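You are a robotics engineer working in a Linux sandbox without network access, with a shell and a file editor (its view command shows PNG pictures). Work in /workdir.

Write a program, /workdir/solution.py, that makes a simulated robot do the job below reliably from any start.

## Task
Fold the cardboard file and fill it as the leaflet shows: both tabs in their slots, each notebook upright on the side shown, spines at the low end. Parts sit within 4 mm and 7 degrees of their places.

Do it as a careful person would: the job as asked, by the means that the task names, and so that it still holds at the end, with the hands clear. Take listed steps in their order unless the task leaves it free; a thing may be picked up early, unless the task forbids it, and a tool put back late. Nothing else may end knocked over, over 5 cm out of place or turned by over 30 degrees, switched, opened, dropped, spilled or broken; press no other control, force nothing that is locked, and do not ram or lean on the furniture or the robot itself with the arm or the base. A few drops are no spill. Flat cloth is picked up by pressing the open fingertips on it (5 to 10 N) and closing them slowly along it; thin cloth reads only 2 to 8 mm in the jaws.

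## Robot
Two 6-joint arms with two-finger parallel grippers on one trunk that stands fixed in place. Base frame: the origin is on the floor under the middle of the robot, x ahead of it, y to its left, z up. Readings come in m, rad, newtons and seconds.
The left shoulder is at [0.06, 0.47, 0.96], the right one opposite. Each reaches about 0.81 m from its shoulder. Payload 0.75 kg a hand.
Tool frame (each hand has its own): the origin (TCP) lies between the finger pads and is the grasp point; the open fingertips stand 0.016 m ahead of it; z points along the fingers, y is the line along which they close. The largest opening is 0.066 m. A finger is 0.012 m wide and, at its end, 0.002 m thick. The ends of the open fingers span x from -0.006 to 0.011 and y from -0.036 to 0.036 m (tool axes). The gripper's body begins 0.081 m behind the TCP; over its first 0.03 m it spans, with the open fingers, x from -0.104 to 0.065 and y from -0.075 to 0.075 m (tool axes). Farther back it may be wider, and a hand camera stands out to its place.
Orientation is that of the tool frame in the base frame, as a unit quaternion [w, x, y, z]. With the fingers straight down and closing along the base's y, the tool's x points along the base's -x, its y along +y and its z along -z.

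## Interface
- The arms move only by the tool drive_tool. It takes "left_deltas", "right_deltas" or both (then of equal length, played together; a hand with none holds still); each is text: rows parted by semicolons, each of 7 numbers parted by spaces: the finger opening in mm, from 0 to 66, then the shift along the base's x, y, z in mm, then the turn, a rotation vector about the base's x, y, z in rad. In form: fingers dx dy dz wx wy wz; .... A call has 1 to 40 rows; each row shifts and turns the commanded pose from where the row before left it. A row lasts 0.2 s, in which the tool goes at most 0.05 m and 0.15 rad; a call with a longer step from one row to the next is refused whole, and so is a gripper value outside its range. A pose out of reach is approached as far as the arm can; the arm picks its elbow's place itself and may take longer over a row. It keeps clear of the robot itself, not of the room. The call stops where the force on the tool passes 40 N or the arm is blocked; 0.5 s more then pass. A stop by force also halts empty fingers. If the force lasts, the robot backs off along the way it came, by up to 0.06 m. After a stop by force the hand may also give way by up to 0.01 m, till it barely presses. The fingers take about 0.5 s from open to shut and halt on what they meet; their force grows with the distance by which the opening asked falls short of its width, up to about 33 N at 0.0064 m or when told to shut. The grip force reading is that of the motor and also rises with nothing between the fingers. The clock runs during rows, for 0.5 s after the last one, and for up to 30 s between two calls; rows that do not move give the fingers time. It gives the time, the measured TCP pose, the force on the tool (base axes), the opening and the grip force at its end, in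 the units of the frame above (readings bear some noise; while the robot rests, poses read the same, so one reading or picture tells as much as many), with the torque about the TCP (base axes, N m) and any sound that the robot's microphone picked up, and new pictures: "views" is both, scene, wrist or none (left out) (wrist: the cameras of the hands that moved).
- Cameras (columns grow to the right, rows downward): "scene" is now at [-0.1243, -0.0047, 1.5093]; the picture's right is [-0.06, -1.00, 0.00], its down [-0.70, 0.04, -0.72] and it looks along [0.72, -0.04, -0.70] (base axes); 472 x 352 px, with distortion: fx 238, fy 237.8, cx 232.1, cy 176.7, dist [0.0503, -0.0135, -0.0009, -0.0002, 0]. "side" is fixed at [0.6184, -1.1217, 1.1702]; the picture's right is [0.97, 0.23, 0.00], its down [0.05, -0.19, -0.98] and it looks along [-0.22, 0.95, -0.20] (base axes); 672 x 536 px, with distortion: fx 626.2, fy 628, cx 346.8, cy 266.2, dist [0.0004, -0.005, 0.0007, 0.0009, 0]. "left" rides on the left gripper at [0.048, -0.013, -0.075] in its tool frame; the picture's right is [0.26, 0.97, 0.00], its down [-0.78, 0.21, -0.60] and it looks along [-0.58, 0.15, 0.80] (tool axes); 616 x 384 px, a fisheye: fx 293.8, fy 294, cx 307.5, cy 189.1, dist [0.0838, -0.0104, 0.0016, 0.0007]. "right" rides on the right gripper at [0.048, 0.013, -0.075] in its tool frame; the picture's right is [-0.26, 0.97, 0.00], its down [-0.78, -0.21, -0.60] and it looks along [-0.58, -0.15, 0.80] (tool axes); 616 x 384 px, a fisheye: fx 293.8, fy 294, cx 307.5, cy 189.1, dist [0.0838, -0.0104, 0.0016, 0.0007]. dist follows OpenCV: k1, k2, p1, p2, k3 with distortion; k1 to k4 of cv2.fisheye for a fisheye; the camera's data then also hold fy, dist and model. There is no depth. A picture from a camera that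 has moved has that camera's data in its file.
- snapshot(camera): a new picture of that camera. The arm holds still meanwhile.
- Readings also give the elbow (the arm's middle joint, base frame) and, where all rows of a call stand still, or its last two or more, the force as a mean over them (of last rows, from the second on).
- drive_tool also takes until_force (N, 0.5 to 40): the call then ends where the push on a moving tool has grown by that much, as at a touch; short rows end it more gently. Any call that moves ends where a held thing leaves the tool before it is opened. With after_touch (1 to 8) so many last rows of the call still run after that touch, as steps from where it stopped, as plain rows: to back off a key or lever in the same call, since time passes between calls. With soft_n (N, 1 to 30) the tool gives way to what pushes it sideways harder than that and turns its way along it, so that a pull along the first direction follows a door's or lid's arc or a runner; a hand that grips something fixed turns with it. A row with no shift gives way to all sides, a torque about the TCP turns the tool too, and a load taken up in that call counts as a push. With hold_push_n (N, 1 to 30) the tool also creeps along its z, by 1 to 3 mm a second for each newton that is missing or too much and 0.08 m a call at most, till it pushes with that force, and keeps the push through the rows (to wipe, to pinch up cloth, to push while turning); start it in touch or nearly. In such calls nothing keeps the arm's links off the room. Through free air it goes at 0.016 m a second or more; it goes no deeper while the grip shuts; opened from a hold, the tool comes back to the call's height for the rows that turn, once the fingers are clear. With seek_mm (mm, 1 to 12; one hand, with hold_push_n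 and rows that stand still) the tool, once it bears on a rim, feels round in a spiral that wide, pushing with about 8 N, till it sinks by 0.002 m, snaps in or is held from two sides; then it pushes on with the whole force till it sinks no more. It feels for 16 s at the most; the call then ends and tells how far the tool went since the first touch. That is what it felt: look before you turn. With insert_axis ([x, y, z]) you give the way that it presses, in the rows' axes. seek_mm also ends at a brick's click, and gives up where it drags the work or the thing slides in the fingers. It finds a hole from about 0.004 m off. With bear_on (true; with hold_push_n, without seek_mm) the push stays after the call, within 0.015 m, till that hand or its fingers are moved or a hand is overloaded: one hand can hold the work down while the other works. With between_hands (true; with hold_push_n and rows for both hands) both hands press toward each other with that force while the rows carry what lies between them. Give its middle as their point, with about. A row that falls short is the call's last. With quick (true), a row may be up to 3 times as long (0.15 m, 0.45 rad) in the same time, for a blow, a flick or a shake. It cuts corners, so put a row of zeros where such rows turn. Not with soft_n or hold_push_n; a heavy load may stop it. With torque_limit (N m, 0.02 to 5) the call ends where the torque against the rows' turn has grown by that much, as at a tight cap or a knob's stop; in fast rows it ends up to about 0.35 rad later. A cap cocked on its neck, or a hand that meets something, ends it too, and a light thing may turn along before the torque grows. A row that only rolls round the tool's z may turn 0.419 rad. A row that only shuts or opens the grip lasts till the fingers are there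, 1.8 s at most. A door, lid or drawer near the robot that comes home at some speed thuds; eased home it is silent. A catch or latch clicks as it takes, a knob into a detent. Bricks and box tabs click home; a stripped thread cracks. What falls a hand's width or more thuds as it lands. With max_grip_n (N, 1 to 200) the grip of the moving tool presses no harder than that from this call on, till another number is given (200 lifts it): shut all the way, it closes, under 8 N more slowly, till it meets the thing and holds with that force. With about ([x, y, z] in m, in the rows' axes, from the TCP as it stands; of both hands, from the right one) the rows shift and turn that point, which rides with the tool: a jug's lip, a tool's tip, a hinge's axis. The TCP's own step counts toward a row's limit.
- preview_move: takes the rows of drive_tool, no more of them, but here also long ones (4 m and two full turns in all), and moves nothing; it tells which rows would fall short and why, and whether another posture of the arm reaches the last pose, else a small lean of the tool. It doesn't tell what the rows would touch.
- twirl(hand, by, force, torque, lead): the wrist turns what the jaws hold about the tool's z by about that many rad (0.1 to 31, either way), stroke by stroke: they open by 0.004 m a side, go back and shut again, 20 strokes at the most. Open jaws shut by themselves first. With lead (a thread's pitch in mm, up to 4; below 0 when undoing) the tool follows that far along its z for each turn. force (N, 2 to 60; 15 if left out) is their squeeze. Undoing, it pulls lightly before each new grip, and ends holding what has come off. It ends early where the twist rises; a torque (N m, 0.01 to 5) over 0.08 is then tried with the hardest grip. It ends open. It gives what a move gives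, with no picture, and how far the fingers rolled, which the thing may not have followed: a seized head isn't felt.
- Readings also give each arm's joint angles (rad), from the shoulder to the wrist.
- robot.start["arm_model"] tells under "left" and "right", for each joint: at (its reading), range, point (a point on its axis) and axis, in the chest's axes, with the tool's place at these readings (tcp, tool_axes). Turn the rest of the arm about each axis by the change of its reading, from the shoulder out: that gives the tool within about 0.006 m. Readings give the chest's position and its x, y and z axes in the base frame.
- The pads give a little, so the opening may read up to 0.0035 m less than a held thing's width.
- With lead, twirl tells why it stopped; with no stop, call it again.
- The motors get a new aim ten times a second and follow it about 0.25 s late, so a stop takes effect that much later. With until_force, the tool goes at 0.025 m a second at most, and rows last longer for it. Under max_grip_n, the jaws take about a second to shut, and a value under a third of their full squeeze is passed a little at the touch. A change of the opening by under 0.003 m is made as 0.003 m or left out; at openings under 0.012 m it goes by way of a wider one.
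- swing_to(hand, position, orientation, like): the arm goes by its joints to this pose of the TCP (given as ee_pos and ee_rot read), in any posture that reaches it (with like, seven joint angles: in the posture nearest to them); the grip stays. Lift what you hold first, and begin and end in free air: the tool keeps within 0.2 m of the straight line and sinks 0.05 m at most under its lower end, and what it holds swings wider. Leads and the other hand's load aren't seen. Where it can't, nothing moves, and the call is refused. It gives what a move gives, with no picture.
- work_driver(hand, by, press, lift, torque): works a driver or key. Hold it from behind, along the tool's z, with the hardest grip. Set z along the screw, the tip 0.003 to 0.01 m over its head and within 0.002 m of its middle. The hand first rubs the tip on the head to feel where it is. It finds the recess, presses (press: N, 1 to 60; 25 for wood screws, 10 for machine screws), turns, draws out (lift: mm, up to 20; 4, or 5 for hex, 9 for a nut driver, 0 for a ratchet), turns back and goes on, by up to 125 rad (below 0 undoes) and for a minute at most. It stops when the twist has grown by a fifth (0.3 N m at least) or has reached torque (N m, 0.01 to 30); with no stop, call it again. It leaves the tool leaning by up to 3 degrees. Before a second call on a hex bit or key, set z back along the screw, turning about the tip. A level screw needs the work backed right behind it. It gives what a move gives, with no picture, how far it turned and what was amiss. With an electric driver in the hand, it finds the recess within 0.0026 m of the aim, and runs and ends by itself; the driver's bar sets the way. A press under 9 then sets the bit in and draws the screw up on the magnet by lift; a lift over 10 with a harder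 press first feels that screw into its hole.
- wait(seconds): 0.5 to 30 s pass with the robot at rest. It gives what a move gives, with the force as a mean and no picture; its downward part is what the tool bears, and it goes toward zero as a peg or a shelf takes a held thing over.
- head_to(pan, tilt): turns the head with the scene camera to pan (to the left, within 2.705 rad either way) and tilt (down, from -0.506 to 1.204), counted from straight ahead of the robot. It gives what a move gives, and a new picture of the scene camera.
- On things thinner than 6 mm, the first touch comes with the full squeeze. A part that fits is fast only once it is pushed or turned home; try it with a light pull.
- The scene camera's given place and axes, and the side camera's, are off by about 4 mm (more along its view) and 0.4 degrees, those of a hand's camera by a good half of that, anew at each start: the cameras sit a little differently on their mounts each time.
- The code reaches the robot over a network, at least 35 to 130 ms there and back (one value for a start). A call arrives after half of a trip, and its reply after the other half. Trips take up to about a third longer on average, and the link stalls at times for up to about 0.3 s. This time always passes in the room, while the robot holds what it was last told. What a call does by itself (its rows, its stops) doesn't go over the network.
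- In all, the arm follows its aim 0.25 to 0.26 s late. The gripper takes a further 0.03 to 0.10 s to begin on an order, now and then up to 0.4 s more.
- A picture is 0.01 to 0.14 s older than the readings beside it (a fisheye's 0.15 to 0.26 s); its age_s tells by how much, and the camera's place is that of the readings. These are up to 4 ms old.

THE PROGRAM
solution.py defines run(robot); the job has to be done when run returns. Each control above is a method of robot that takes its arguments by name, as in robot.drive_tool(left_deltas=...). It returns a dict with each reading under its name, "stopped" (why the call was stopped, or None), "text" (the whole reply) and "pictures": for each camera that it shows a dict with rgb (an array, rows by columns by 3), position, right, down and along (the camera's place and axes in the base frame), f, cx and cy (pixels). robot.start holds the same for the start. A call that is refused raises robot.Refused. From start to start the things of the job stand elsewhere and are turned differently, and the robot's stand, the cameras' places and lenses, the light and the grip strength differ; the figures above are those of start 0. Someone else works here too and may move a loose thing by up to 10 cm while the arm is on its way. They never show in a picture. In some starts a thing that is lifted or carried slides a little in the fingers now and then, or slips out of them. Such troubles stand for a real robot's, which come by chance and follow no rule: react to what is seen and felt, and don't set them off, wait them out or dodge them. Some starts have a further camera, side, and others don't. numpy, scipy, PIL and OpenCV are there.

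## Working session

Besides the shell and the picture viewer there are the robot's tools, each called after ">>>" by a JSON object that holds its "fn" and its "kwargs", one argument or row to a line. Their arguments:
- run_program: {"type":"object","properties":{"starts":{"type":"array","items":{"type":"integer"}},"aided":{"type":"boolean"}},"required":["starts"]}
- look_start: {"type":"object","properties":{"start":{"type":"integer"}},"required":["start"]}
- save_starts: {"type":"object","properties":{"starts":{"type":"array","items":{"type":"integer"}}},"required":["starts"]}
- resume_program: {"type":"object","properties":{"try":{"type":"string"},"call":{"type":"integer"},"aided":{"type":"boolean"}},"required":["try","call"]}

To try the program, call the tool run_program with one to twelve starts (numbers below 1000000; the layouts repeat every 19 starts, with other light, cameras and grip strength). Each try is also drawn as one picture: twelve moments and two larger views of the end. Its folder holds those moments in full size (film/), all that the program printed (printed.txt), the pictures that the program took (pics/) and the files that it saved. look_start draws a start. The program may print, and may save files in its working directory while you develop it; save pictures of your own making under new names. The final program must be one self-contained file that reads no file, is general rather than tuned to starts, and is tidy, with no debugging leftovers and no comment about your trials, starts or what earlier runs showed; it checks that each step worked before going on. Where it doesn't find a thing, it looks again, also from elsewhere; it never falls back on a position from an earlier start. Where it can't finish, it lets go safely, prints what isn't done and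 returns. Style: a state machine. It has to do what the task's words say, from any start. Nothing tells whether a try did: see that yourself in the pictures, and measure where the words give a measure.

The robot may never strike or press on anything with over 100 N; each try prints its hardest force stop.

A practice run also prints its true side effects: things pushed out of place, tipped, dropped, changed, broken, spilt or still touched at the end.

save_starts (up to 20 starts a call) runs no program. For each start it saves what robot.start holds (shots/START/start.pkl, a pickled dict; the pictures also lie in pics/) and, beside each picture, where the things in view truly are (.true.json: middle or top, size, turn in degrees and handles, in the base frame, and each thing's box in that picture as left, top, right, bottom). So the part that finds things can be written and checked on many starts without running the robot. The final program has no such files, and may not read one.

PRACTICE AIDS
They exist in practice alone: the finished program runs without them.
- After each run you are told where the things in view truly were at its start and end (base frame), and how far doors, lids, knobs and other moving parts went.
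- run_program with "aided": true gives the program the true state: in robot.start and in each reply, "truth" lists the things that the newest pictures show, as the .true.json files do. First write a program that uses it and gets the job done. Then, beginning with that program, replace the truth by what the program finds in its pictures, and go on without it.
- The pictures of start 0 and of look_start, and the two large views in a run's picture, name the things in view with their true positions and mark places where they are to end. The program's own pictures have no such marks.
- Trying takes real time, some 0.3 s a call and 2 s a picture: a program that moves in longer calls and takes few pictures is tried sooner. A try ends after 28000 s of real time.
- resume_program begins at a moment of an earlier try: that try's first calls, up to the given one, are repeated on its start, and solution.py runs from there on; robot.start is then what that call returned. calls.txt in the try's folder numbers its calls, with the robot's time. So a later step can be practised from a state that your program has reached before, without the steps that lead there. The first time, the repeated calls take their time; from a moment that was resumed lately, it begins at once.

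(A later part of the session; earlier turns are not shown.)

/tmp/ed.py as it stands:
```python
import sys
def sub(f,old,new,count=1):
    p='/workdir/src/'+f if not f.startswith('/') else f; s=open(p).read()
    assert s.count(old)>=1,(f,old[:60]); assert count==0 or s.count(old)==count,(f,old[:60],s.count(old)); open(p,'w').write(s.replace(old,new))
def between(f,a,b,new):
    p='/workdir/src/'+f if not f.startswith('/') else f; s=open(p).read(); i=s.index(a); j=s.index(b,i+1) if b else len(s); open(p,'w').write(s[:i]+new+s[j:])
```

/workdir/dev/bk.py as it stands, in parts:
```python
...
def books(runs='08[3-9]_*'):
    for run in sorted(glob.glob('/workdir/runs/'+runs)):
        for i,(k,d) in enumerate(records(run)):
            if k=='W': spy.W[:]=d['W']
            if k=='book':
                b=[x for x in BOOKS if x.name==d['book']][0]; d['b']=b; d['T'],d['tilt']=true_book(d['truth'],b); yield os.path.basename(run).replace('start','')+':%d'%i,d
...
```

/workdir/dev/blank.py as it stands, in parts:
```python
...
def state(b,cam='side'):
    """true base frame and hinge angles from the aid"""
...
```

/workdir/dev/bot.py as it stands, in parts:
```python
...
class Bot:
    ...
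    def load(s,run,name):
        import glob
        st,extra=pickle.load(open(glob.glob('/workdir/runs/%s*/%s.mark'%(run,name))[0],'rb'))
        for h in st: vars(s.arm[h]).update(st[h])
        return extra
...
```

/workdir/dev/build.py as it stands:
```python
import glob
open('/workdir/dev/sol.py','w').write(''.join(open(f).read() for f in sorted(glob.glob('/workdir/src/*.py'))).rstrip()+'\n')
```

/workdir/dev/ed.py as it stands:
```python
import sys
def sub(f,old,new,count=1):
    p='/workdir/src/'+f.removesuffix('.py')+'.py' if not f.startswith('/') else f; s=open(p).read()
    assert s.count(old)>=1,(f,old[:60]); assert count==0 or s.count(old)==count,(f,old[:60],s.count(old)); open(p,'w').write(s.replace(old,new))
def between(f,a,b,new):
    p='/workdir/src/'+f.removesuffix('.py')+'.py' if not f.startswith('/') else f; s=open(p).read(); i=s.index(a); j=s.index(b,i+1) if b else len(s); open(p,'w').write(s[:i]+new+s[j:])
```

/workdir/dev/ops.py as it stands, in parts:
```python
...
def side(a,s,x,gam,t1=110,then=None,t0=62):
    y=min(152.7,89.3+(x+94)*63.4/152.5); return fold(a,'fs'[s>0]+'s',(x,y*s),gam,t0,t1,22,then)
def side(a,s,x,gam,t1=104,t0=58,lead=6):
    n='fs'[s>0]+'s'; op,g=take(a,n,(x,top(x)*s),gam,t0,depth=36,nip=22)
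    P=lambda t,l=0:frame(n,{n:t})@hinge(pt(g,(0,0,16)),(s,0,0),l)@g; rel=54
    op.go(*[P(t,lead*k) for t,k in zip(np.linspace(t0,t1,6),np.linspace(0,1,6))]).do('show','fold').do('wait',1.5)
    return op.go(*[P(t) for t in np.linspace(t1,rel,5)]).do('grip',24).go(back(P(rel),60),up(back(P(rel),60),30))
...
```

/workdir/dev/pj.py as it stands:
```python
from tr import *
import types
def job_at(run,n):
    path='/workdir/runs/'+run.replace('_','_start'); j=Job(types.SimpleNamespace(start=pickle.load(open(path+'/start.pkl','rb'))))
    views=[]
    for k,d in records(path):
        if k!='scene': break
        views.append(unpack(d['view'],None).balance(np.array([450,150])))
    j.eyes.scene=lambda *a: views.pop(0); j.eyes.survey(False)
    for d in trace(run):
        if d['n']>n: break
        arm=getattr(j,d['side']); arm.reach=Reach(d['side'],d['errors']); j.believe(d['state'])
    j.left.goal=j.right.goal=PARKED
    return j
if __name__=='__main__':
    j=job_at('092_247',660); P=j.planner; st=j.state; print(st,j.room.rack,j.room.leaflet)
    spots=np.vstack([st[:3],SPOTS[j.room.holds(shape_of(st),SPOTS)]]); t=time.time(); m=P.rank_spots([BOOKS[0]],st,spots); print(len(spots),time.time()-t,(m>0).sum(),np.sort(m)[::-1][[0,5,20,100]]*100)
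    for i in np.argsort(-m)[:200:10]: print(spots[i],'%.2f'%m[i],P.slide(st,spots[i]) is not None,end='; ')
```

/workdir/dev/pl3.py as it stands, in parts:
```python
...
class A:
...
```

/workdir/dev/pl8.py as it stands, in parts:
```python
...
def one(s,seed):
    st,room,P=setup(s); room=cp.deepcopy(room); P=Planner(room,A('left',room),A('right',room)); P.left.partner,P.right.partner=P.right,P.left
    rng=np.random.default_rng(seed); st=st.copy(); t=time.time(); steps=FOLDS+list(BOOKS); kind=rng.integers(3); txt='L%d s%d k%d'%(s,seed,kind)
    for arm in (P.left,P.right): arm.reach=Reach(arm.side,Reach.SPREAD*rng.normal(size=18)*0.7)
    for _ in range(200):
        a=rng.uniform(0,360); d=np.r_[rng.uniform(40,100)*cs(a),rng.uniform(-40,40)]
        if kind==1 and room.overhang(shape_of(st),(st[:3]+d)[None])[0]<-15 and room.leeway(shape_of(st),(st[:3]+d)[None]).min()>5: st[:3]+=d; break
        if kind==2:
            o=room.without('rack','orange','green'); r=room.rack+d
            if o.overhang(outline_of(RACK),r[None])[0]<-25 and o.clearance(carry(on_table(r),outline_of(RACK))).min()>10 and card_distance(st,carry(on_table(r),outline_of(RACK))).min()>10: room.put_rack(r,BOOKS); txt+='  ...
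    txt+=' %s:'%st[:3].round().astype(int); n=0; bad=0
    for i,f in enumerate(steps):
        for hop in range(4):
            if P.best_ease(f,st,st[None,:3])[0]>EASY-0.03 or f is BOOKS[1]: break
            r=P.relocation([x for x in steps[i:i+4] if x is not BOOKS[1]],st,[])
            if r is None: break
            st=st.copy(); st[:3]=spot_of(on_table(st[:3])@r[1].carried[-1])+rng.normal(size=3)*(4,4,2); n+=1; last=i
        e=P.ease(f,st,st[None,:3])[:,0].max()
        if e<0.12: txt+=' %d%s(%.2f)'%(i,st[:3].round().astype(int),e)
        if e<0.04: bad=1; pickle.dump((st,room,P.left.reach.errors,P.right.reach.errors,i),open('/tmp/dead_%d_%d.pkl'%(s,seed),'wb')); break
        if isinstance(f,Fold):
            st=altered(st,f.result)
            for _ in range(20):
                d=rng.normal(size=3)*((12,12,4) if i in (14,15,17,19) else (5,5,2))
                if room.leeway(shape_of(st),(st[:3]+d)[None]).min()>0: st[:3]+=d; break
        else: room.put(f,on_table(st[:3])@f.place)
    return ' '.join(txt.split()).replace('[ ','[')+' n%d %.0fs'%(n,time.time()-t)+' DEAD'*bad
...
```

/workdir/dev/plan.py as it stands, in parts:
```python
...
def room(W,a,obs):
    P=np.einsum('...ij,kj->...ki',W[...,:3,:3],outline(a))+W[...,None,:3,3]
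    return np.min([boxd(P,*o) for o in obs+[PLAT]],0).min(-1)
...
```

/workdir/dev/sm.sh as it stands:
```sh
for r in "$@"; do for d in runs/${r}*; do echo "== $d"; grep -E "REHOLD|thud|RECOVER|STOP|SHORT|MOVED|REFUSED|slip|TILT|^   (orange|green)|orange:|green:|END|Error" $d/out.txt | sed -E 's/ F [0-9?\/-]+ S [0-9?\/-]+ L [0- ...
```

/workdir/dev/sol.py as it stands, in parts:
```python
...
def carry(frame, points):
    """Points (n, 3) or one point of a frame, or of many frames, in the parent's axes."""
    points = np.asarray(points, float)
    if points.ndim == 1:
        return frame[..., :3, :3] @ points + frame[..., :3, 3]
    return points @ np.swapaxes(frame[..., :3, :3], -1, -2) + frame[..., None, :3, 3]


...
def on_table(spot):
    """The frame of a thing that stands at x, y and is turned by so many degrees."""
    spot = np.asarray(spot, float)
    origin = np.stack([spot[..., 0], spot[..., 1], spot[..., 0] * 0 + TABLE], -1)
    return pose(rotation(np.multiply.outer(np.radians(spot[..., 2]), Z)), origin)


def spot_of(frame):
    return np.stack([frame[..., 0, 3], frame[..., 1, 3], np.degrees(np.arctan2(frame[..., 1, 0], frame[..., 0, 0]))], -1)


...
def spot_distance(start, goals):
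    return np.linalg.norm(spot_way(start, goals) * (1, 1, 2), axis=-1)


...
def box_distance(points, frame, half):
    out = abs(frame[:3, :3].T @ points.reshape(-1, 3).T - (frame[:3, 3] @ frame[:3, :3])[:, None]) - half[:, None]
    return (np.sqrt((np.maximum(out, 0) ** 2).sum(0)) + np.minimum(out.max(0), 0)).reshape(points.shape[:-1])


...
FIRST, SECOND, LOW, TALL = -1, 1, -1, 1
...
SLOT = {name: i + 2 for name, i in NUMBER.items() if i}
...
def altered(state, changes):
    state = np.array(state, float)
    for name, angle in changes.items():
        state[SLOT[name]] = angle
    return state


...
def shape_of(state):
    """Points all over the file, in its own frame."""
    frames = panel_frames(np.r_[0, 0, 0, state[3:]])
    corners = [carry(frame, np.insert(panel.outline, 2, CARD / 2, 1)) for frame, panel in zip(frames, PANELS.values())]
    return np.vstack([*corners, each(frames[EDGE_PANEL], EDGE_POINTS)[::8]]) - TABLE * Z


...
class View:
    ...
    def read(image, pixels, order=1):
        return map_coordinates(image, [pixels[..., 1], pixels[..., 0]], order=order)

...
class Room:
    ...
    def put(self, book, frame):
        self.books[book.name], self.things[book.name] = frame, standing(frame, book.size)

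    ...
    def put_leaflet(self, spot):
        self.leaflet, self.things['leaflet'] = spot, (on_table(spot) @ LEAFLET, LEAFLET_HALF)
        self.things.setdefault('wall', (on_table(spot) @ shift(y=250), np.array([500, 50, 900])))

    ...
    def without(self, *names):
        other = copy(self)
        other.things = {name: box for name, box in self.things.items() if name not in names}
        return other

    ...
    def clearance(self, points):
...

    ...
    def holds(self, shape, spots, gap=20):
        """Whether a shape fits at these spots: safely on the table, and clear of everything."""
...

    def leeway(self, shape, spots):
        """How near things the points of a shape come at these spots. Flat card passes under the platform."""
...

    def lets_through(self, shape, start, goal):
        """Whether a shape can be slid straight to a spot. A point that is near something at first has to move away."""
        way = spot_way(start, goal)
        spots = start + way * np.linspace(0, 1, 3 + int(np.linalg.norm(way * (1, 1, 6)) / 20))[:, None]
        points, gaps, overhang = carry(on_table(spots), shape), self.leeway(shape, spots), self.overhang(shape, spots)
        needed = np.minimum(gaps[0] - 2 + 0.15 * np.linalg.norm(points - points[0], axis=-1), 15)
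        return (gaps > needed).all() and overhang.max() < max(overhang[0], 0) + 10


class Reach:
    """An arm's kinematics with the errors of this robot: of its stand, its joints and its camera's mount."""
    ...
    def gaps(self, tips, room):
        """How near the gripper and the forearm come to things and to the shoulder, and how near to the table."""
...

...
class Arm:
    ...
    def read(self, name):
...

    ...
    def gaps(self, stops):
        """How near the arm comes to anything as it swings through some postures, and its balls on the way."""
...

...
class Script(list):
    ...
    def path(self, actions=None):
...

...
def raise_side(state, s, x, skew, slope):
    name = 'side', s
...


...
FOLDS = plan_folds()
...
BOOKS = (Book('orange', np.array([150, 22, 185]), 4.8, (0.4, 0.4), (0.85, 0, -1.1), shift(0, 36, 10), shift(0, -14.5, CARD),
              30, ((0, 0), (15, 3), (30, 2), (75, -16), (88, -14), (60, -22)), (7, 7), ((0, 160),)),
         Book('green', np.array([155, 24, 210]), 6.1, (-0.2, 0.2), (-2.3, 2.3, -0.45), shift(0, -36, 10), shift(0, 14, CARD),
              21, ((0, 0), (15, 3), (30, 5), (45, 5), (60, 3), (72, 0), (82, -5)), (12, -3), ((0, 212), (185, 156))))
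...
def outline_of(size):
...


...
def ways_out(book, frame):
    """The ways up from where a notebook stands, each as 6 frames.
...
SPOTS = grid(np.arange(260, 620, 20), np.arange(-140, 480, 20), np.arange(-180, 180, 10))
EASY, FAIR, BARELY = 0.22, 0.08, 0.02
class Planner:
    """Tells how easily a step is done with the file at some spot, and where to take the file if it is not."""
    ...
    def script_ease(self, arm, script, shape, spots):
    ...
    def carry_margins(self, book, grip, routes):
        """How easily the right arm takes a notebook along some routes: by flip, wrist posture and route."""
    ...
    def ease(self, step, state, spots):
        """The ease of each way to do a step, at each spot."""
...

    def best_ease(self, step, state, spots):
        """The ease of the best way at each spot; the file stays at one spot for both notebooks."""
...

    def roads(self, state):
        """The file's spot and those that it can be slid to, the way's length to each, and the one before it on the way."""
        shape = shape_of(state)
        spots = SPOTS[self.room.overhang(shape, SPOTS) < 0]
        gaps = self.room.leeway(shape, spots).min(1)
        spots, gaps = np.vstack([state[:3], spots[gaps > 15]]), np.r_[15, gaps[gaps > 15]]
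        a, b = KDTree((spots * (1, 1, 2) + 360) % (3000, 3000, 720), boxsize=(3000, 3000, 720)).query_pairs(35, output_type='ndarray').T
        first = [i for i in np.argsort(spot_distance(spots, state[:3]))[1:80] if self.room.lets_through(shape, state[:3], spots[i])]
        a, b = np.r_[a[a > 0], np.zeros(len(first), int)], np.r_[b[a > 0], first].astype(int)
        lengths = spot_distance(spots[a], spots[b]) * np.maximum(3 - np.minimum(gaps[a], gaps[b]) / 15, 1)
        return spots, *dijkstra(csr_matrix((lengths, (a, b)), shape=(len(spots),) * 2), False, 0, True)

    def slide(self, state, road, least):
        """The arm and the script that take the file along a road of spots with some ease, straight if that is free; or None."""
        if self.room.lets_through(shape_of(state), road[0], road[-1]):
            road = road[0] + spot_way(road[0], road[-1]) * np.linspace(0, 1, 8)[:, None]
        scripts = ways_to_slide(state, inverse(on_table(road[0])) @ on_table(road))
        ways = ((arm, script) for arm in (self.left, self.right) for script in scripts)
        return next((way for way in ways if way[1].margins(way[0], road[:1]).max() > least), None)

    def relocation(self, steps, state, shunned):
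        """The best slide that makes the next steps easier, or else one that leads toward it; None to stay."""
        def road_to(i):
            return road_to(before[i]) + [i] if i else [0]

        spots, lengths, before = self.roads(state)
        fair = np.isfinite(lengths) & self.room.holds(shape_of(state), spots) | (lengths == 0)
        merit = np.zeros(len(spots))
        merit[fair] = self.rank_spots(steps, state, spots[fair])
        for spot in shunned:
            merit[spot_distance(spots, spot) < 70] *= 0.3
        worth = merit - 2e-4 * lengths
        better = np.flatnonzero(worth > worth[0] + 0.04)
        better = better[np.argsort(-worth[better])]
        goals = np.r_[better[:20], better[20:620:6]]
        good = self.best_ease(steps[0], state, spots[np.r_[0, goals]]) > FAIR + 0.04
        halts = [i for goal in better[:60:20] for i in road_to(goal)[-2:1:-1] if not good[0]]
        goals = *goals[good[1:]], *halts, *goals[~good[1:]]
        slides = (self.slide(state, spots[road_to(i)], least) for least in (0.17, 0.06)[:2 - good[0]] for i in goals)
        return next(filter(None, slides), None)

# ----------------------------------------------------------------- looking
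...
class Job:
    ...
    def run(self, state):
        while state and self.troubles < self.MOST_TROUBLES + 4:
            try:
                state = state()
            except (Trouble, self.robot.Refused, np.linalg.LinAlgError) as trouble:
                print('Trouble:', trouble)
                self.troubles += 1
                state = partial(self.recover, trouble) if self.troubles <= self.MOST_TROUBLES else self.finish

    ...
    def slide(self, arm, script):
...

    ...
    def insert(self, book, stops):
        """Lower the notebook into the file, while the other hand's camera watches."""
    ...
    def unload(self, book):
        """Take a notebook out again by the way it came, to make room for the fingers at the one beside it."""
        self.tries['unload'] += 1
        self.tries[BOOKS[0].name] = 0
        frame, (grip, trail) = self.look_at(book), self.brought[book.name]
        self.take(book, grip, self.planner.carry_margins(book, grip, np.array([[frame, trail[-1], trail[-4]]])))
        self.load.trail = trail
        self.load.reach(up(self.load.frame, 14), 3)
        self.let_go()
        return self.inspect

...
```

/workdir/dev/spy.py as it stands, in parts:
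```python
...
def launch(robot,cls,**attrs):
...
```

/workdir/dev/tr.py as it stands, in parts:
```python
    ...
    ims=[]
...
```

```bash
cd /workdir; sh dev/sm.sh 098; cat dev/mc1.txt; cat runs/098_start282/out.txt | cut -c1-150
```

```text
== runs/098_start255
 152 lift second side:4(0.27) @382,130,-82 MOVED? RECOVER(what the hand came for does not look as it did)
 252 slide l 340,200,-80 @473,75,-89 MOVED? RECOVER(what the hand came for does not look as it did)
 551 latch low wall:0(0.39) @423,16,-111 slip click slip
 642 latch tall wall:4(0.31) @427,14,-111 slip slip click
 orange r2 err -2.0,0.1,0.1 yaw -0.1 
 orange held2 @-0.9,6.6,158.5 yaw -0.8 err 0.4,-1.2,-0.8 yaw -0.2 
 orange held2 @-1.0,8.6,150.5 yaw 1.2 err -0.0,1.0,0.9 yaw -0.6 (file err -0.1,0.4,0.2)
 orange l2 @-1.0,1.9,-0.5 yaw -0.3 err 0.7,0.0,-0.2 yaw 0.2 (file err -0.1,0.2,0.4)
 782 orange:(88, -14),(0, 160),0(0.38) @336,-0,-0 (file err -0.4,-1.5,-0.1) (file err -0.5,0.9,-0.2)
 orange l2 @-1.0,1.9,-0.5 yaw -0.3 err 0.1,0.2,0.2 yaw 0.3 
 orange r2 err -0.1,0.1,0.2 yaw -0.1 
 orange l2 @0.7,-1.0,-0.5 yaw 0.0 err 0.1,1.1,0.2 yaw -0.3 
 orange l2 @0.7,-1.0,-0.5 yaw 0.0 err 0.2,0.2,0.6 yaw 0.2 
 green r2 err -1.0,0.2,-0.7 yaw 0.1 
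 green held2 @-1.1,13.5,209.0 yaw 0.0 err 0.4,0.2,-0.4 yaw -0.4 
 green held2 @1.2,-1.5,147.0 yaw 1.0 err -0.3,1.2,-0.9 yaw -1.0 (file err -0.9,1.8,-0.0)
 green l2 @-0.9,2.5,0.0 yaw 1.0 err 0.4,-0.5,-0.4 yaw -0.8 (file err -0.7,1.3,0.0)
 917 green:(60, 3),(0, 212),2(0.35) @337,-1,-1 (file err -0.4,1.0,-0.3) (file err -0.1,0.9,-0.2)
 orange l2 @0.7,-1.0,-0.5 yaw 0.0 err -0.5,-0.6,0.4 yaw -0.2 
 green l2 @-0.9,2.5,0.0 yaw 1.0 err 0.9,-0.3,-0.6 yaw -0.5 
 green r2 err 0.5,-1.4,-0.7 yaw -0.2 UNLOAD STOP
ValueError: zero-size array to reduction operation minimum which has no identity
END unload green sim 1698 real 1944 cpu 327
== runs/098_start262
 523 latch low wall:0(0.45) @425,201,-71 slip slip click
 630 latch tall wall:0(0.35) @382,138,110 slip slip slip click
 orange r2 err 0.4,-0.1,0.4 yaw -0.4 
 orange held2 @-1.2,8.1,162.5 yaw 0.9 tilt 1.0 err -0.0,1.0,-0.4 yaw -0.6 
 orange held2 @-0.5,4.2,148.5 yaw -0.1 tilt 1.0 err -0.0,0.5,-0.6 yaw 0.4 (file err -0.2,-0.3,0.1)
 orange l2 @0.5,-0.6,-0.5 yaw -0.1 err 0.1,-0.3,0.2 yaw 0.1 (file err 0.1,-0.6,0.0)
 771 orange:(15, 3),(0, 160),0(0.40) @257,40,80 (file err -0.2,-0.0,0.2) (file err -0.1,-0.4,0.3)
 orange l2 @0.5,-0.6,-0.5 yaw -0.1 err 0.6,0.1,0.1 yaw -0.2 
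 green r3 err -0.7,-0.1,-0.1 yaw 0.5 
 green held2 @2.5,11.9,210.0 yaw 0.9 err -0.3,0.6,-0.1 yaw -0.6 
 green held2 @3.5,-5.2,155.0 yaw -0.1 err 1.1,1.1,-0.4 yaw 0.0 (file err -0.3,1.2,-0.2)
 green l2 @-0.3,-0.8,0.0 yaw -0.1 err -0.1,1.2,-0.7 yaw -0.3 (file err -0.2,-0.0,-0.0)
 860 green:(30, 5),(0, 212),0(0.54) @257,40,80 (file err 0.3,-0.2,-0.3) (file err 0.2,-0.2,-0.2)
 orange l2 @0.5,-0.6,-0.5 yaw -0.1 err 0.5,-0.6,0.3 yaw 0.3 
 green l2 @-0.3,-0.8,0.0 yaw -0.1 err 0.9,1.1,-0.8 yaw -0.3 
 green r2 err -0.2,0.2,-0.9 yaw -0.3 UNLOAD STOP
ValueError: zero-size array to reduction operation minimum which has no identity
END unload green sim 1560 real 1866 cpu 330
== runs/098_start265
 185 raise first side:7(0.40) @390,237,-61 slip
 521 latch low wall:0(0.37) @350,155,-130 click slip
 627 latch tall wall:0(0.35) @403,119,110 slip click
 orange r2 err -0.8,-0.1,-0.1 yaw 0.4 
 orange held2 @0.6,8.4,159.5 yaw -0.3 err -0.6,0.5,0.1 yaw 0.2 
 orange held2 @-1.3,5.9,148.5 yaw -0.3 err 0.3,0.3,-0.8 yaw 0.2 (file err -0.4,-1.1,0.2)
 orange l2 @-0.7,-1.7,-0.5 yaw -0.3 err 0.6,0.3,0.4 yaw 0.4 (file err -0.2,-0.8,0.1)
 770 orange:(15, 3),(0, 160),0(0.40) @302,0,110 (file err -0.3,-0.7,0.1) (file err -0.7,-1.0,0.1)
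 orange l2 @-0.7,-1.7,-0.5 yaw -0.3 err 0.3,0.4,0.0 yaw 0.4 
 green r2 err -0.6,-0.5,-0.7 yaw 0.0 
 green held2 @-182.9,10.6,158.0 yaw 0.7 tilt 1.0 err -0.3,0.5,-0.6 yaw -0.6 
 green held2 @-0.5,-3.7,151.0 yaw 0.7 err -0.2,1.3,-0.5 yaw -0.2 (file err -0.6,-0.6,0.3)
 green l2 @-0.4,-0.5,0.0 yaw -0.3 err 0.5,-0.2,-0.7 yaw 0.3 (file err -0.5,-0.3,-0.0)
 862 green:(15, 3),(185, 156),0(0.43) @302,0,110 (file err -0.4,-1.1,-0.0) (file err -0.5,-1.0,0.1)
 orange l2 @-0.7,-1.7,-0.5 yaw -0.3 err 0.7,-0.3,0.6 yaw 0.4 
 green l2 @-0.4,-0.5,0.0 yaw -0.3 err 0.2,0.5,-0.9 yaw -0.1 
END (look) sim 1588 real 1886 cpu 339
== runs/098_start282
 119 lift first side:5(0.23) @413,149,-74 v4 slip
 215 raise the first side @382,115,-73 RECOVER(no room to raise the first side)
 221 raise the first side @382,115,-73 RECOVER(no room to raise the first side)
 227 raise the first side @382,115,-73 RECOVER(no room to raise the first side)
 233 raise the first side @382,115,-73 RECOVER(no room to raise the first side)
 242 raise the first side @382,115,-73 v3 RECOVER(no room to raise the first side)
 248 raise the first side @382,115,-73 RECOVER(no room to raise the first side)
END (look) sim 520 real 682 cpu 177
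L16 s1 k1 [317 274 -27]: n11 56s
L14 s2 k2 rack[720 -186 62] [367 251 -67]: 23[398 35 59](0.11) n7 63s
L13 s3 k2 rack[733 -202 50] [413 191 -73]: n4 75s
L8 s4 k2 rack[619 -179 29] [309 158 -50]: n8 44s
L9 s5 k2 rack[638 -33 36] [361 277 -73]: n5 52s
L0 s6 k1 [331 225 -41]: n6 59s
L1 s7 k2 rack[736 -203 -8] [350 122 -70]: n8 51s
L7 s8 k2 rack[370 -216 -66] [375 308 -78]: n7 86s
L3 s9 k1 [339 303 -67]: n8 70s
L12 s10 k2 rack[328 -125 0] [376 296 -107]: n5 70s
L16 s11 k0 [360 263 -39]: n12 67s
L14 s12 k1 [412 235 -59]: n5 40s
L13 s13 k2 rack[706 -207 42] [413 191 -73]: n5 85s
L8 s14 k0 [309 158 -50]: n7 62s
L9 s15 k2 rack[620 -21 14] [361 277 -73]: n6 38s
L0 s16 k1 [466 184 -80]: n8 75s
L1 s17 k2 rack[665 -210 23] [350 122 -70]: n8 58s
L7 s18 k2 rack[436 -119 -10] [375 308 -78]: n5 33s
L3 s19 k1 [353 303 -74]: n8 44s
L12 s20 k2 rack[392 -90 -17] [376 296 -107]: n6 70s
L16 s21 k0 [360 263 -39]: n9 53s
L14 s22 k2 rack[704 -111 40] [367 251 -67]: n7 68s
L13 s23 k0 [413 191 -73]: n5 58s
L8 s24 k1 [329 211 -74]: n8 82s
L9 s25 k1 [318 266 -39]: n4 49s
L0 s26 k2 rack[696 -118 72] [369 180 -71]: 22[373 95 -86](0.00) n7 71s DEAD
L1 s27 k0 [350 122 -70]: n10 78s
L7 s28 k1 [357 356 -76]: n7 49s
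L3 s29 k2 rack[343 -115 57] [371 346 -88]: n7 41s
L12 s30 k0 [376 296 -107]: n6 97s
L16 s31 k1 [285 284 -45]: n11 69s
L14 s32 k2 rack[607 -114 56] [367 251 -67]: n8 57s
L13 s33 k2 rack[789 -222 24] [413 191 -73]: n5 63s
L8 s34 k0 [309 158 -50]: n8 50s
L9 s35 k0 [361 277 -73]: n6 44s
  47 begin                        @353,260,-38 F 0/0/0 S 0/0/0 L 0/0/0 T 0/0/0 
  65 slide l 400,180,-80          @398,178,-79 F 0/0/0 S 0/0/0 L 0/0/0 T 0/0/0 
  88 lift first low ear:0(0.49)   @398,176,-79 F 0/28/0 S 0/0/0 L 0/0/0 T 0/0/0 e3 !fs-4 v4 
 119 lift first side:5(0.23)      @413,149,-74 F 6/21/0 S 0/0/0 L 0/0/0 T 0/0/0? v4 slip
 146 lift first side:7(0.29)      @414,140,-74 F 17/28/0 S 1/0/0 L 0/0/0 T 0/0/0 v3 
 165 lift second low ear:0(0.46)  @414,138,-74 F 17/28/0 S 0/28/0 L 0/0/0 T 0/0?/0? 
 183 slide l 380,120,-70          @382,120,-70 F 17/28/0 S 0/28/0 L 0/0/0 T 0/0/0 
 209 lift second side:1(0.41)     @382,115,-73 F 17/28/0 S 19/28/0 L 0/0/0 T 0/0/0 
 215 raise the first side         @382,115,-73 F 17/28/0 S 19/28/0 L 0/0/0 T 0/0/0? RECOVER(no room to raise the first side)
 221 raise the first side         @382,115,-73 F 17/28/0 S 19/28/0 L 0/0/0 T 0/0/0 RECOVER(no room to raise the first side)
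 227 raise the first side         @382,115,-73 F 17/28/0 S 19/28/0 L 0/0/0 T 0/0/0 RECOVER(no room to raise the first side)
 233 raise the first side         @382,115,-73 F 17/28/0 S 19/28/0 L 0/0/0 T 0/0/0 RECOVER(no room to raise the first side)
 242 raise the first side         @382,115,-73 F 17/28/0 S 19/28/0 L 0/0/0 T 0/0/0 v3 RECOVER(no room to raise the first side)
 248 raise the first side         @382,115,-73 F 17/28/0 S 19/28/0 L 0/0/0 T 0/0/0? RECOVER(no room to raise the first side)
END (look)  sim 520 real 682 cpu 177
```

```bash
cd /workdir && python3 dev/pl6.py 098_282 215
```

```text
@383,116,-73 F 19/26/1 S 20/31/3 L 2/-3/1 T 1/-4/2 raise the first side 314 65 44 90 table [589.7 251.4 -45.3] [ 495.  410. 1000.] rack [610. -66.  60.] leaflet [537.1 318.9 -39.3]
here: leeway 34.12202172962299 overhang [-5.8]
[380. 120. -70.] -0.00 15; [380. 260. -70.] -0.05 217; [420. 160. -80.] -0.10 103; [420. 140. -80.] -0.11 82; [383.1 116.  -73. ] -0.14 0; [400. 140. -80.] -0.14 57; [400. 180. -80.] -0.14 103; [400. 160. -80.] -0.14 77; 
[380  80 110] 0.37; [380  40 110] 0.37; [380  60 110] 0.37; [360  80 100] 0.37; [380 120 110] 0.37; [380 100 110] 0.37; [380  20 110] 0.37; [400  60 110] 0.36; [380 120 100] 0.36; [360 100 100] 0.36; [360 160 100] 0.35; [360 140 100] 0.35; 
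```

View /workdir/dev/a.png

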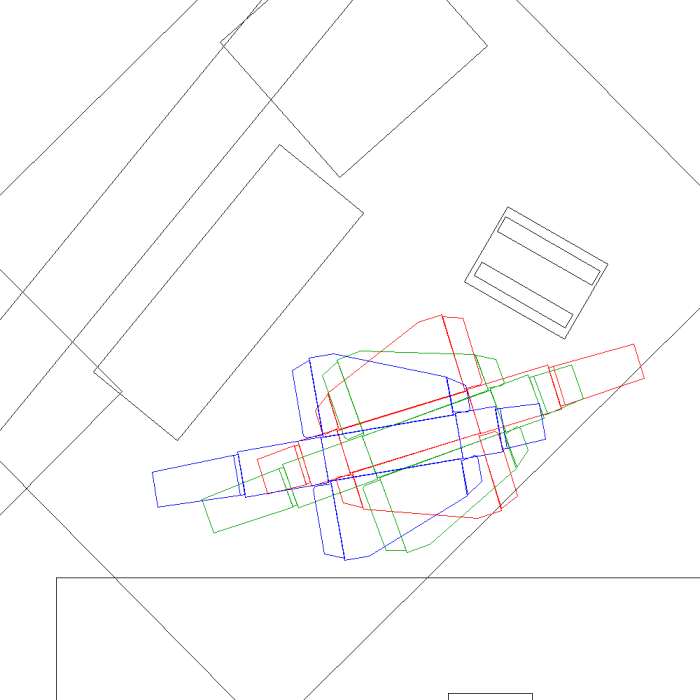

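```bash
cd /workdir && cat > dev/pl9.py <<'EOF'
from pj import *
j=job_at('098_282',215); P=j.planner; st=j.state; room=j.room; shape=shape_of(st)
spots,lengths,before=P.roads(st); fair=np.isfinite(lengths)&room.holds(shape,spots); S=np.vstack([st[:3],spots[fair]])
print(S[:,0].min(),S[:,0].max(),S[:,1].min(),S[:,1].max(),sorted(set(S[:,2].round())))
for arm in (j.left,j.right):
  for slope in (55,65,72):
    t=''
    for x,skew in ((45,20),(70,0),(45,40),(70,-20),(45,60),(70,-40),(70,-60)):
        e=P.script_ease(arm,raise_side(st,FIRST,x,skew,slope),shape,S); t+=' (%d,%d) %.2f/%.2f'%(x,skew,e[0],e.max())
    print(arm.side,slope,t)
EOF
python3 dev/pl9.py; python3 dev/pl3.py 16
```

```text
320.0 420.0 100.0 300.0 [np.float64(-80.0), np.float64(-73.0), np.float64(-70.0), np.float64(-60.0)]
left 55  (45,20) -0.56/-0.26 (70,0) -0.49/-0.25 (45,40) -1.00/-0.71 (70,-20) -0.15/-0.00 (45,60) -0.46/-0.23 (70,-40) -0.25/-0.01 (70,-60) -0.25/-0.00
left 65  (45,20) -0.36/-0.28 (70,0) -0.25/-0.20 (45,40) -1.00/-0.54 (70,-20) -0.15/-0.00 (45,60) -0.30/-0.07 (70,-40) -0.25/-0.01 (70,-60) -0.25/-0.00
left 72  (45,20) -0.20/-0.09 (70,0) -0.06/-0.00 (45,40) -1.00/-0.45 (70,-20) -0.15/0.07 (45,60) -0.21/-0.12 (70,-40) -0.25/0.11 (70,-60) -0.25/-0.00
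right 55  (45,20) -0.25/-0.25 (70,0) -0.25/-0.25 (45,40) -0.25/-0.25 (70,-20) -0.25/-0.25 (45,60) -0.25/-0.25 (70,-40) -1.00/-0.08 (70,-60) -0.05/0.12
right 65  (45,20) -0.25/-0.25 (70,0) -0.25/-0.25 (45,40) -0.25/-0.25 (70,-20) -0.25/-0.25 (45,60) -0.25/-0.25 (70,-40) -1.00/-0.03 (70,-60) 0.12/0.12
right 72  (45,20) -0.25/-0.25 (70,0) -0.25/-0.25 (45,40) -0.25/-0.25 (70,-20) -0.25/-0.25 (45,60) -0.25/-0.25 (70,-40) -1.00/0.09 (70,-60) 0.12/0.12
16 [360 263 -39]: 0>l[380 180 -80] 3>l[360 140 -70] 4>l[340 260 -60] 4>l[380 220 -20] 5>r[440 120 -10] 10>l[340 300 -60] 12>l[420 280 -40] 15>l[380 140 -100] 19>l[360 80 100] 22:((75,-16),(0,160),(0))(0.31) 23:((72,0),(0,212),(2))(0.30) 44s
```

```bash
cd /workdir && cat > dev/pl9.py <<'EOF'
from pj import *
import sol
j=job_at('098_282',215); P=j.planner; st=j.state; room=j.room; shape=shape_of(st)
for n,b in room.things.items(): print(n,spot_of(b[0]),b[1])
for brim in (20,45,70,100):
  for gap in (15,8):
    beyond=box_distance(carry(on_table(SPOTS), np.vstack([np.zeros(3), shape[shape[:, 2] < 30]])), *room.table)
    spots=SPOTS[np.maximum(beyond[:,0]+55,beyond.max(1)-brim)<0]; gaps=room.leeway(shape,spots).min(1); spots=np.vstack([st[:3],spots[gaps>gap]])
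    a,b=KDTree((spots*(1,1,2)+360)%(3000,3000,720),boxsize=(3000,3000,720)).query_pairs(35,output_type='ndarray').T
    L=dijkstra(csr_matrix((spot_distance(spots[a],spots[b]),(a,b)),shape=(len(spots),)*2),False,0)
    S=spots[np.isfinite(L)]; H=S[room.holds(shape,S)]
    print(brim,gap,len(spots),len(S),len(H),S[:,2].min(),S[:,2].max(),'%.2f'%P.best_ease(FOLDS[4],st,H).max())
EOF
python3 dev/pl9.py; grep -n "def shape_of" -A8 src/*.py; grep -n "def map_table" -A45 src/68_survey.py
```

```text
platform [-100.    0.    0.] [275 620 130]
mast [-90.   0.   0.] [100  60 400]
rack [610. -66.  60.] [82. 62. 35.]
orange [578.8 -48.   60. ] [75.  11.  92.5]
green [641.2 -84.   60. ] [ 77.5  12.  105. ]
leaflet [581.7 373.3 -39.3] [210   8 150]
wall [695.5 512.3 -39.3] [500  50 900]
('clutter', 0) [436.3 713.8  45. ] [130.7 136.   60. ]
('clutter', 1) [936.9 194.7  41.6] [128.9 141.2  60. ]
20 15 314 65 44 -80.0 -50.0 -0.00
20 8 451 192 52 -80.0 0.0 0.33
45 15 368 87 44 -80.0 -50.0 -0.00
45 8 531 230 52 -90.0 10.0 0.33
70 15 440 116 44 -90.0 -50.0 -0.00
70 8 618 275 52 -90.0 10.0 0.33
100 15 506 142 44 -100.0 -50.0 -0.00
100 8 701 315 52 -100.0 10.0 0.33
src/30_card.py:118:def shape_of(state):
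src/30_card.py-119-    """Points all over the file, in its own frame."""
src/30_card.py-120-    frames = panel_frames(np.r_[0, 0, 0, state[3:]])
src/30_card.py-121-    corners = [carry(frame, np.insert(panel.outline, 2, CARD / 2, 1)) for frame, panel in zip(frames, PANELS.values())]
src/30_card.py-122-    return np.vstack([*corners, each(frames[EDGE_PANEL], EDGE_POINTS)[::8]]) - TABLE * Z
src/30_card.py-123-
src/30_card.py-124-
src/30_card.py-125-def card_distance(state, points):
src/30_card.py-126-    """How far points of the base frame are from each panel: (..., panels)."""
135:def map_table(room, views, state):
136-    """Note where the grey table is, and put a box round each cloth or bin that lies on it."""
137-    xs, ys = np.arange(100, 1000, 5), np.arange(-600, 800, 5)
138-    points = np.insert(grid(xs, ys), 2, TABLE, 1)
139-    blank = card_distance(state, points).min(1)
140-    grey, seen, cold = blank < 10, False, False
141-    for view in views:
142-        pixels = view.project(points)
143-        shown = view.shows(pixels) & view.but(boxes=room.without('mast').things.values()).sees(points)
144-        light, redness, yellowness = (view.read(image, pixels) for image in (view.light, view.redness, view.yellowness))
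145-        dark = np.median(light[blank < 1]) - 1.1
146-        grey |= shown & (abs(redness) < 0.07) & (abs(yellowness) < 0.1) & (light > dark)
147-        cold |= view.shows(pixels) & (redness < -0.2) & (yellowness < 0.12)
148-        seen |= shown
149-    worth = np.where(grey, 1, np.where(seen, -3, -0.05)) * (carry(inverse(on_table(room.leaflet)), points)[:, 1] < 0)
150-    fits = [best_rectangle(points, worth, on_table(room.leaflet + (0, 0, turn))) for turn in range(-20, 21)]
151-    room.table = max(fits, key=lambda fit: fit[0])[1]
152-    cold &= box_distance(points, *room.table) < 20
153-    parts, count = label(binary_opening(cold.reshape(len(xs), len(ys)), iterations=4))
154-    for i in range(count):
155-        middle, size, angle = cv2.minAreaRect(np.float32(points[parts.ravel() == i + 1, :2]))
156-        room.things['clutter', i] = on_table((*middle, angle)), np.r_[np.array(size) / 2 + 60, 60]
```

```bash
cd /workdir && cat > dev/edit.py <<'EOF'
from ed import *
sub('80_job',"np.array([[frame, trail[-1], trail[-4]]])","np.array([[frame, *trail[:-5:-1]]])")
sub('80_job',"np.linalg.LinAlgError","ValueError")
sub('50_room',"def lets_through(self, shape, start, goal):","def lets_through(self, shape, start, goal, gap):")
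sub('50_room',"axis=-1), 15)\n        return (gaps","axis=-1), gap)\n        return (gaps")
sub('70_plan',"def roads(self, state):","def roads(self, state, gap):")
sub('70_plan',"spots[gaps > 15]]), np.r_[15, gaps[gaps > 15]]","spots[gaps > gap]]), np.r_[15, gaps[gaps > gap]]")
sub('70_plan',"lets_through(shape, state[:3], spots[i])]","lets_through(shape, state[:3], spots[i], gap)]")
sub('70_plan',"np.maximum(3 - np.minimum(gaps[a], gaps[b]) / 15, 1)","np.maximum(36 / np.minimum(gaps[a], gaps[b]), 1)")
sub('70_plan',"road[0], road[-1]):\n","road[0], road[-1], 15):\n")
sub('70_plan',"""    def relocation(self, steps, state, shunned):
        \"\"\"The best slide that makes the next steps easier, or else one that leads toward it; None to stay.\"\"\"
""","""    def relocation(self, steps, state, shunned, gap=15, least=0.17):
        \"\"\"The best slide that makes the next steps easier, or else one that leads toward it; None to stay.

        Narrow passages and awkward slides are considered only if there is no other way on.
        \"\"\"
""")
sub('70_plan',"self.roads(state)","self.roads(state, gap)")
sub('70_plan',"""        slides = (self.slide(state, spots[road_to(i)], least) for least in (0.17, 0.06)[:2 - good[0]] for i in goals)
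        return next(filter(None, slides), None)
""","""        found = next(filter(None, (self.slide(state, spots[road_to(i)], least) for i in goals)), None)
        return found if found or good[0] or gap < 15 else self.relocation(steps, state, shunned, 4, 0.06)
""")
EOF
python3 dev/edit.py && python3 dev/build.py; grep -n "lets_through" src/*.py | cut -c1-80; cat > dev/pl9.py <<'EOF'
from pj import *
def go(P,st,room):
    steps=[f for f in FOLDS if not f.done(st)]+list(BOOKS); txt=''
    for i,f in enumerate(steps):
        n=(FOLDS+list(BOOKS)).index(f) if isinstance(f,Fold) else 22+(f is BOOKS[1])
        if isinstance(f,Fold) and f.done(st): continue
        for hop in range(4):
            if P.best_ease(f,st,st[None,:3])[0]>EASY-0.03 or f is BOOKS[1]: break
            r=P.relocation([x for x in steps[i:i+4] if x is not BOOKS[1]],st,[])
            if r is None: break
            st=st.copy(); st[:3]=spot_of(on_table(st[:3])@r[1].carried[-1]); txt+=' %d>%s%s'%(n,r[0].side[0],st[:3].round().astype(int))
        e=P.ease(f,st,st[None,:3])[:,0].max()
        if e<0.17: txt+=' %d(%.2f)'%(n,e)
        if isinstance(f,Fold): st=altered(st,f.result)
        else: room.put(f,on_table(st[:3])@f.place)
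    print(' '.join(txt.split()))
for a in sys.argv[1:]:
    r,n=a.split(':'); j=job_at(r,int(n)); go(j.planner,j.state,j.room)
EOF
sed -i 's/P.roads(st)/P.roads(st,15)/' dev/pl6.py; time python3 dev/pl9.py 098_282:215; cat dev/mc1.txt | tail -8
```

```text
src/50_room.py:88:    def lets_through(self, shape, start, goal, gap):
src/70_plan.py:104:        first = [i for i in np.argsort(spot_distance(spots, s
src/70_plan.py:111:        if self.room.lets_through(shape_of(state), road[0], r
4>l[340 280 -60] 4>l[380 200 -20] 6>l[460 140 -10] 7>l[360 180 -70] 11>l[420 160 -20] 15>l[ 400 120 -100] 19>l[380 80 90]
L14 s32 k2 rack[607 -114 56] [367 251 -67]: n8 57s
L13 s33 k2 rack[789 -222 24] [413 191 -73]: n5 63s
L8 s34 k0 [309 158 -50]: n8 50s
L9 s35 k0 [361 277 -73]: n6 44s
L0 s36 k1 [423 153 -79]: n5 37s
L1 s37 k0 [350 122 -70]: n7 39s
L7 s38 k0 [375 308 -78]: 4[356 259 -60](0.10) n9 55s
L3 s39 k2 rack[446 -181 38] [371 346 -88]: n6 62s
real	0m54.805s
user	1m0.383s
sys	0m5.842s
```

```bash
cd /workdir && cat > dev/pl10.py <<'EOF'
from pl3 import *
st,room,el,er,i=pickle.load(open(sys.argv[1],'rb')); P=Planner(room,A('left',room),A('right',room)); P.left.partner,P.right.partner=P.right,P.left; P.left.reach=Reach('left',el); P.right.reach=Reach('right',er)
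print(st[:3],room.rack)
for b in BOOKS:
    outs=ways_out(b,room.books[b.name]); print(b.name,spot_of(room.books[b.name]))
    print(np.array([P.carry_margins(b,g,outs).max((0,1)) for g in b.grips]).round(2).tolist())
    print(room.without('rack',*room.books).clearance(carry(outs[:,2:4],outline_of(b.size))).min((1,2)))
EOF
python3 dev/pl10.py /tmp/dead_0_26.pkl
```

```text
[373.3  94.6 -86.1] [ 695.9 -118.    71.9]
orange [ 661.7 -106.8   71.9]
[[-1.21, -0.82, -0.51, -0.22, -1.0], [-1.02, -0.63, -0.33, -0.05, -0.05], [-0.82, -0.45, -0.06, -0.05, -0.05], [-0.23, 0.17, 0.31, 0.31, 0.31], [-0.25, 0.14, 0.29, 0.29, 0.29], [-0.26, 0.16, 0.25, 0.25, 0.25]]
[180.4 239.9 289.7 339.5 275.2]
green [ 730.1 -129.2   71.9]
[[-2.11, -1.72, -1.41, -1.12, -0.05], [-1.93, -1.54, -1.25, -0.97, -0.05], [-1.76, -1.38, -1.1, -0.83, -0.05], [-1.6, -1.24, -0.97, -0.67, -0.05], [-1.48, -1.13, -0.81, -0.54, -0.05], [-1.4, -1.03, -0.7, -0.41, -0.05], [-1.34, -0.96, -0.65, -0.39, -0.05]]
[175.9 229.5 274.1 318.7 327.6]
```

```bash
cd /workdir && pkill -f pl8.py; cat > solution.py <<'EOF'
import sys
sys.path.insert(0,'/workdir/dev')
from spy import *
def run(robot):
    launch(robot,Logged,MOST_TROUBLES=8,fake=(274,281))
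EOF
python3 - <<'EOF'
s=open('/workdir/dev/pl8.py').read()
s=s.replace("            st=altered(st,f.result)\n","            st=altered(st,f.result); st[3:]+=rng.normal(size=12)*1.5\n            for nm,v in f.result.items(): st[SLOT[nm]]+=rng.normal()*2\n            if i<14: st[[SLOT[k,e] for k in ('outer','top','inner') for e in (LOW,TALL)]]=rng.normal(size=6)*1.5\n")
s=s.replace("    txt+=' %s:'","    room.put_leaflet(room.leaflet+rng.normal(size=3)*(5,5,1))\n    txt+=' %s:'")
open('/workdir/dev/pl8.py','w').write(s)
EOF
(OMP_NUM_THREADS=1 nice -n 15 timeout 2300 python3 dev/pl8.py 100 16 14 16 0 9 16 8 1 7 13 > dev/mc1.txt 2>&1 &)
```

```text
(no output)
```

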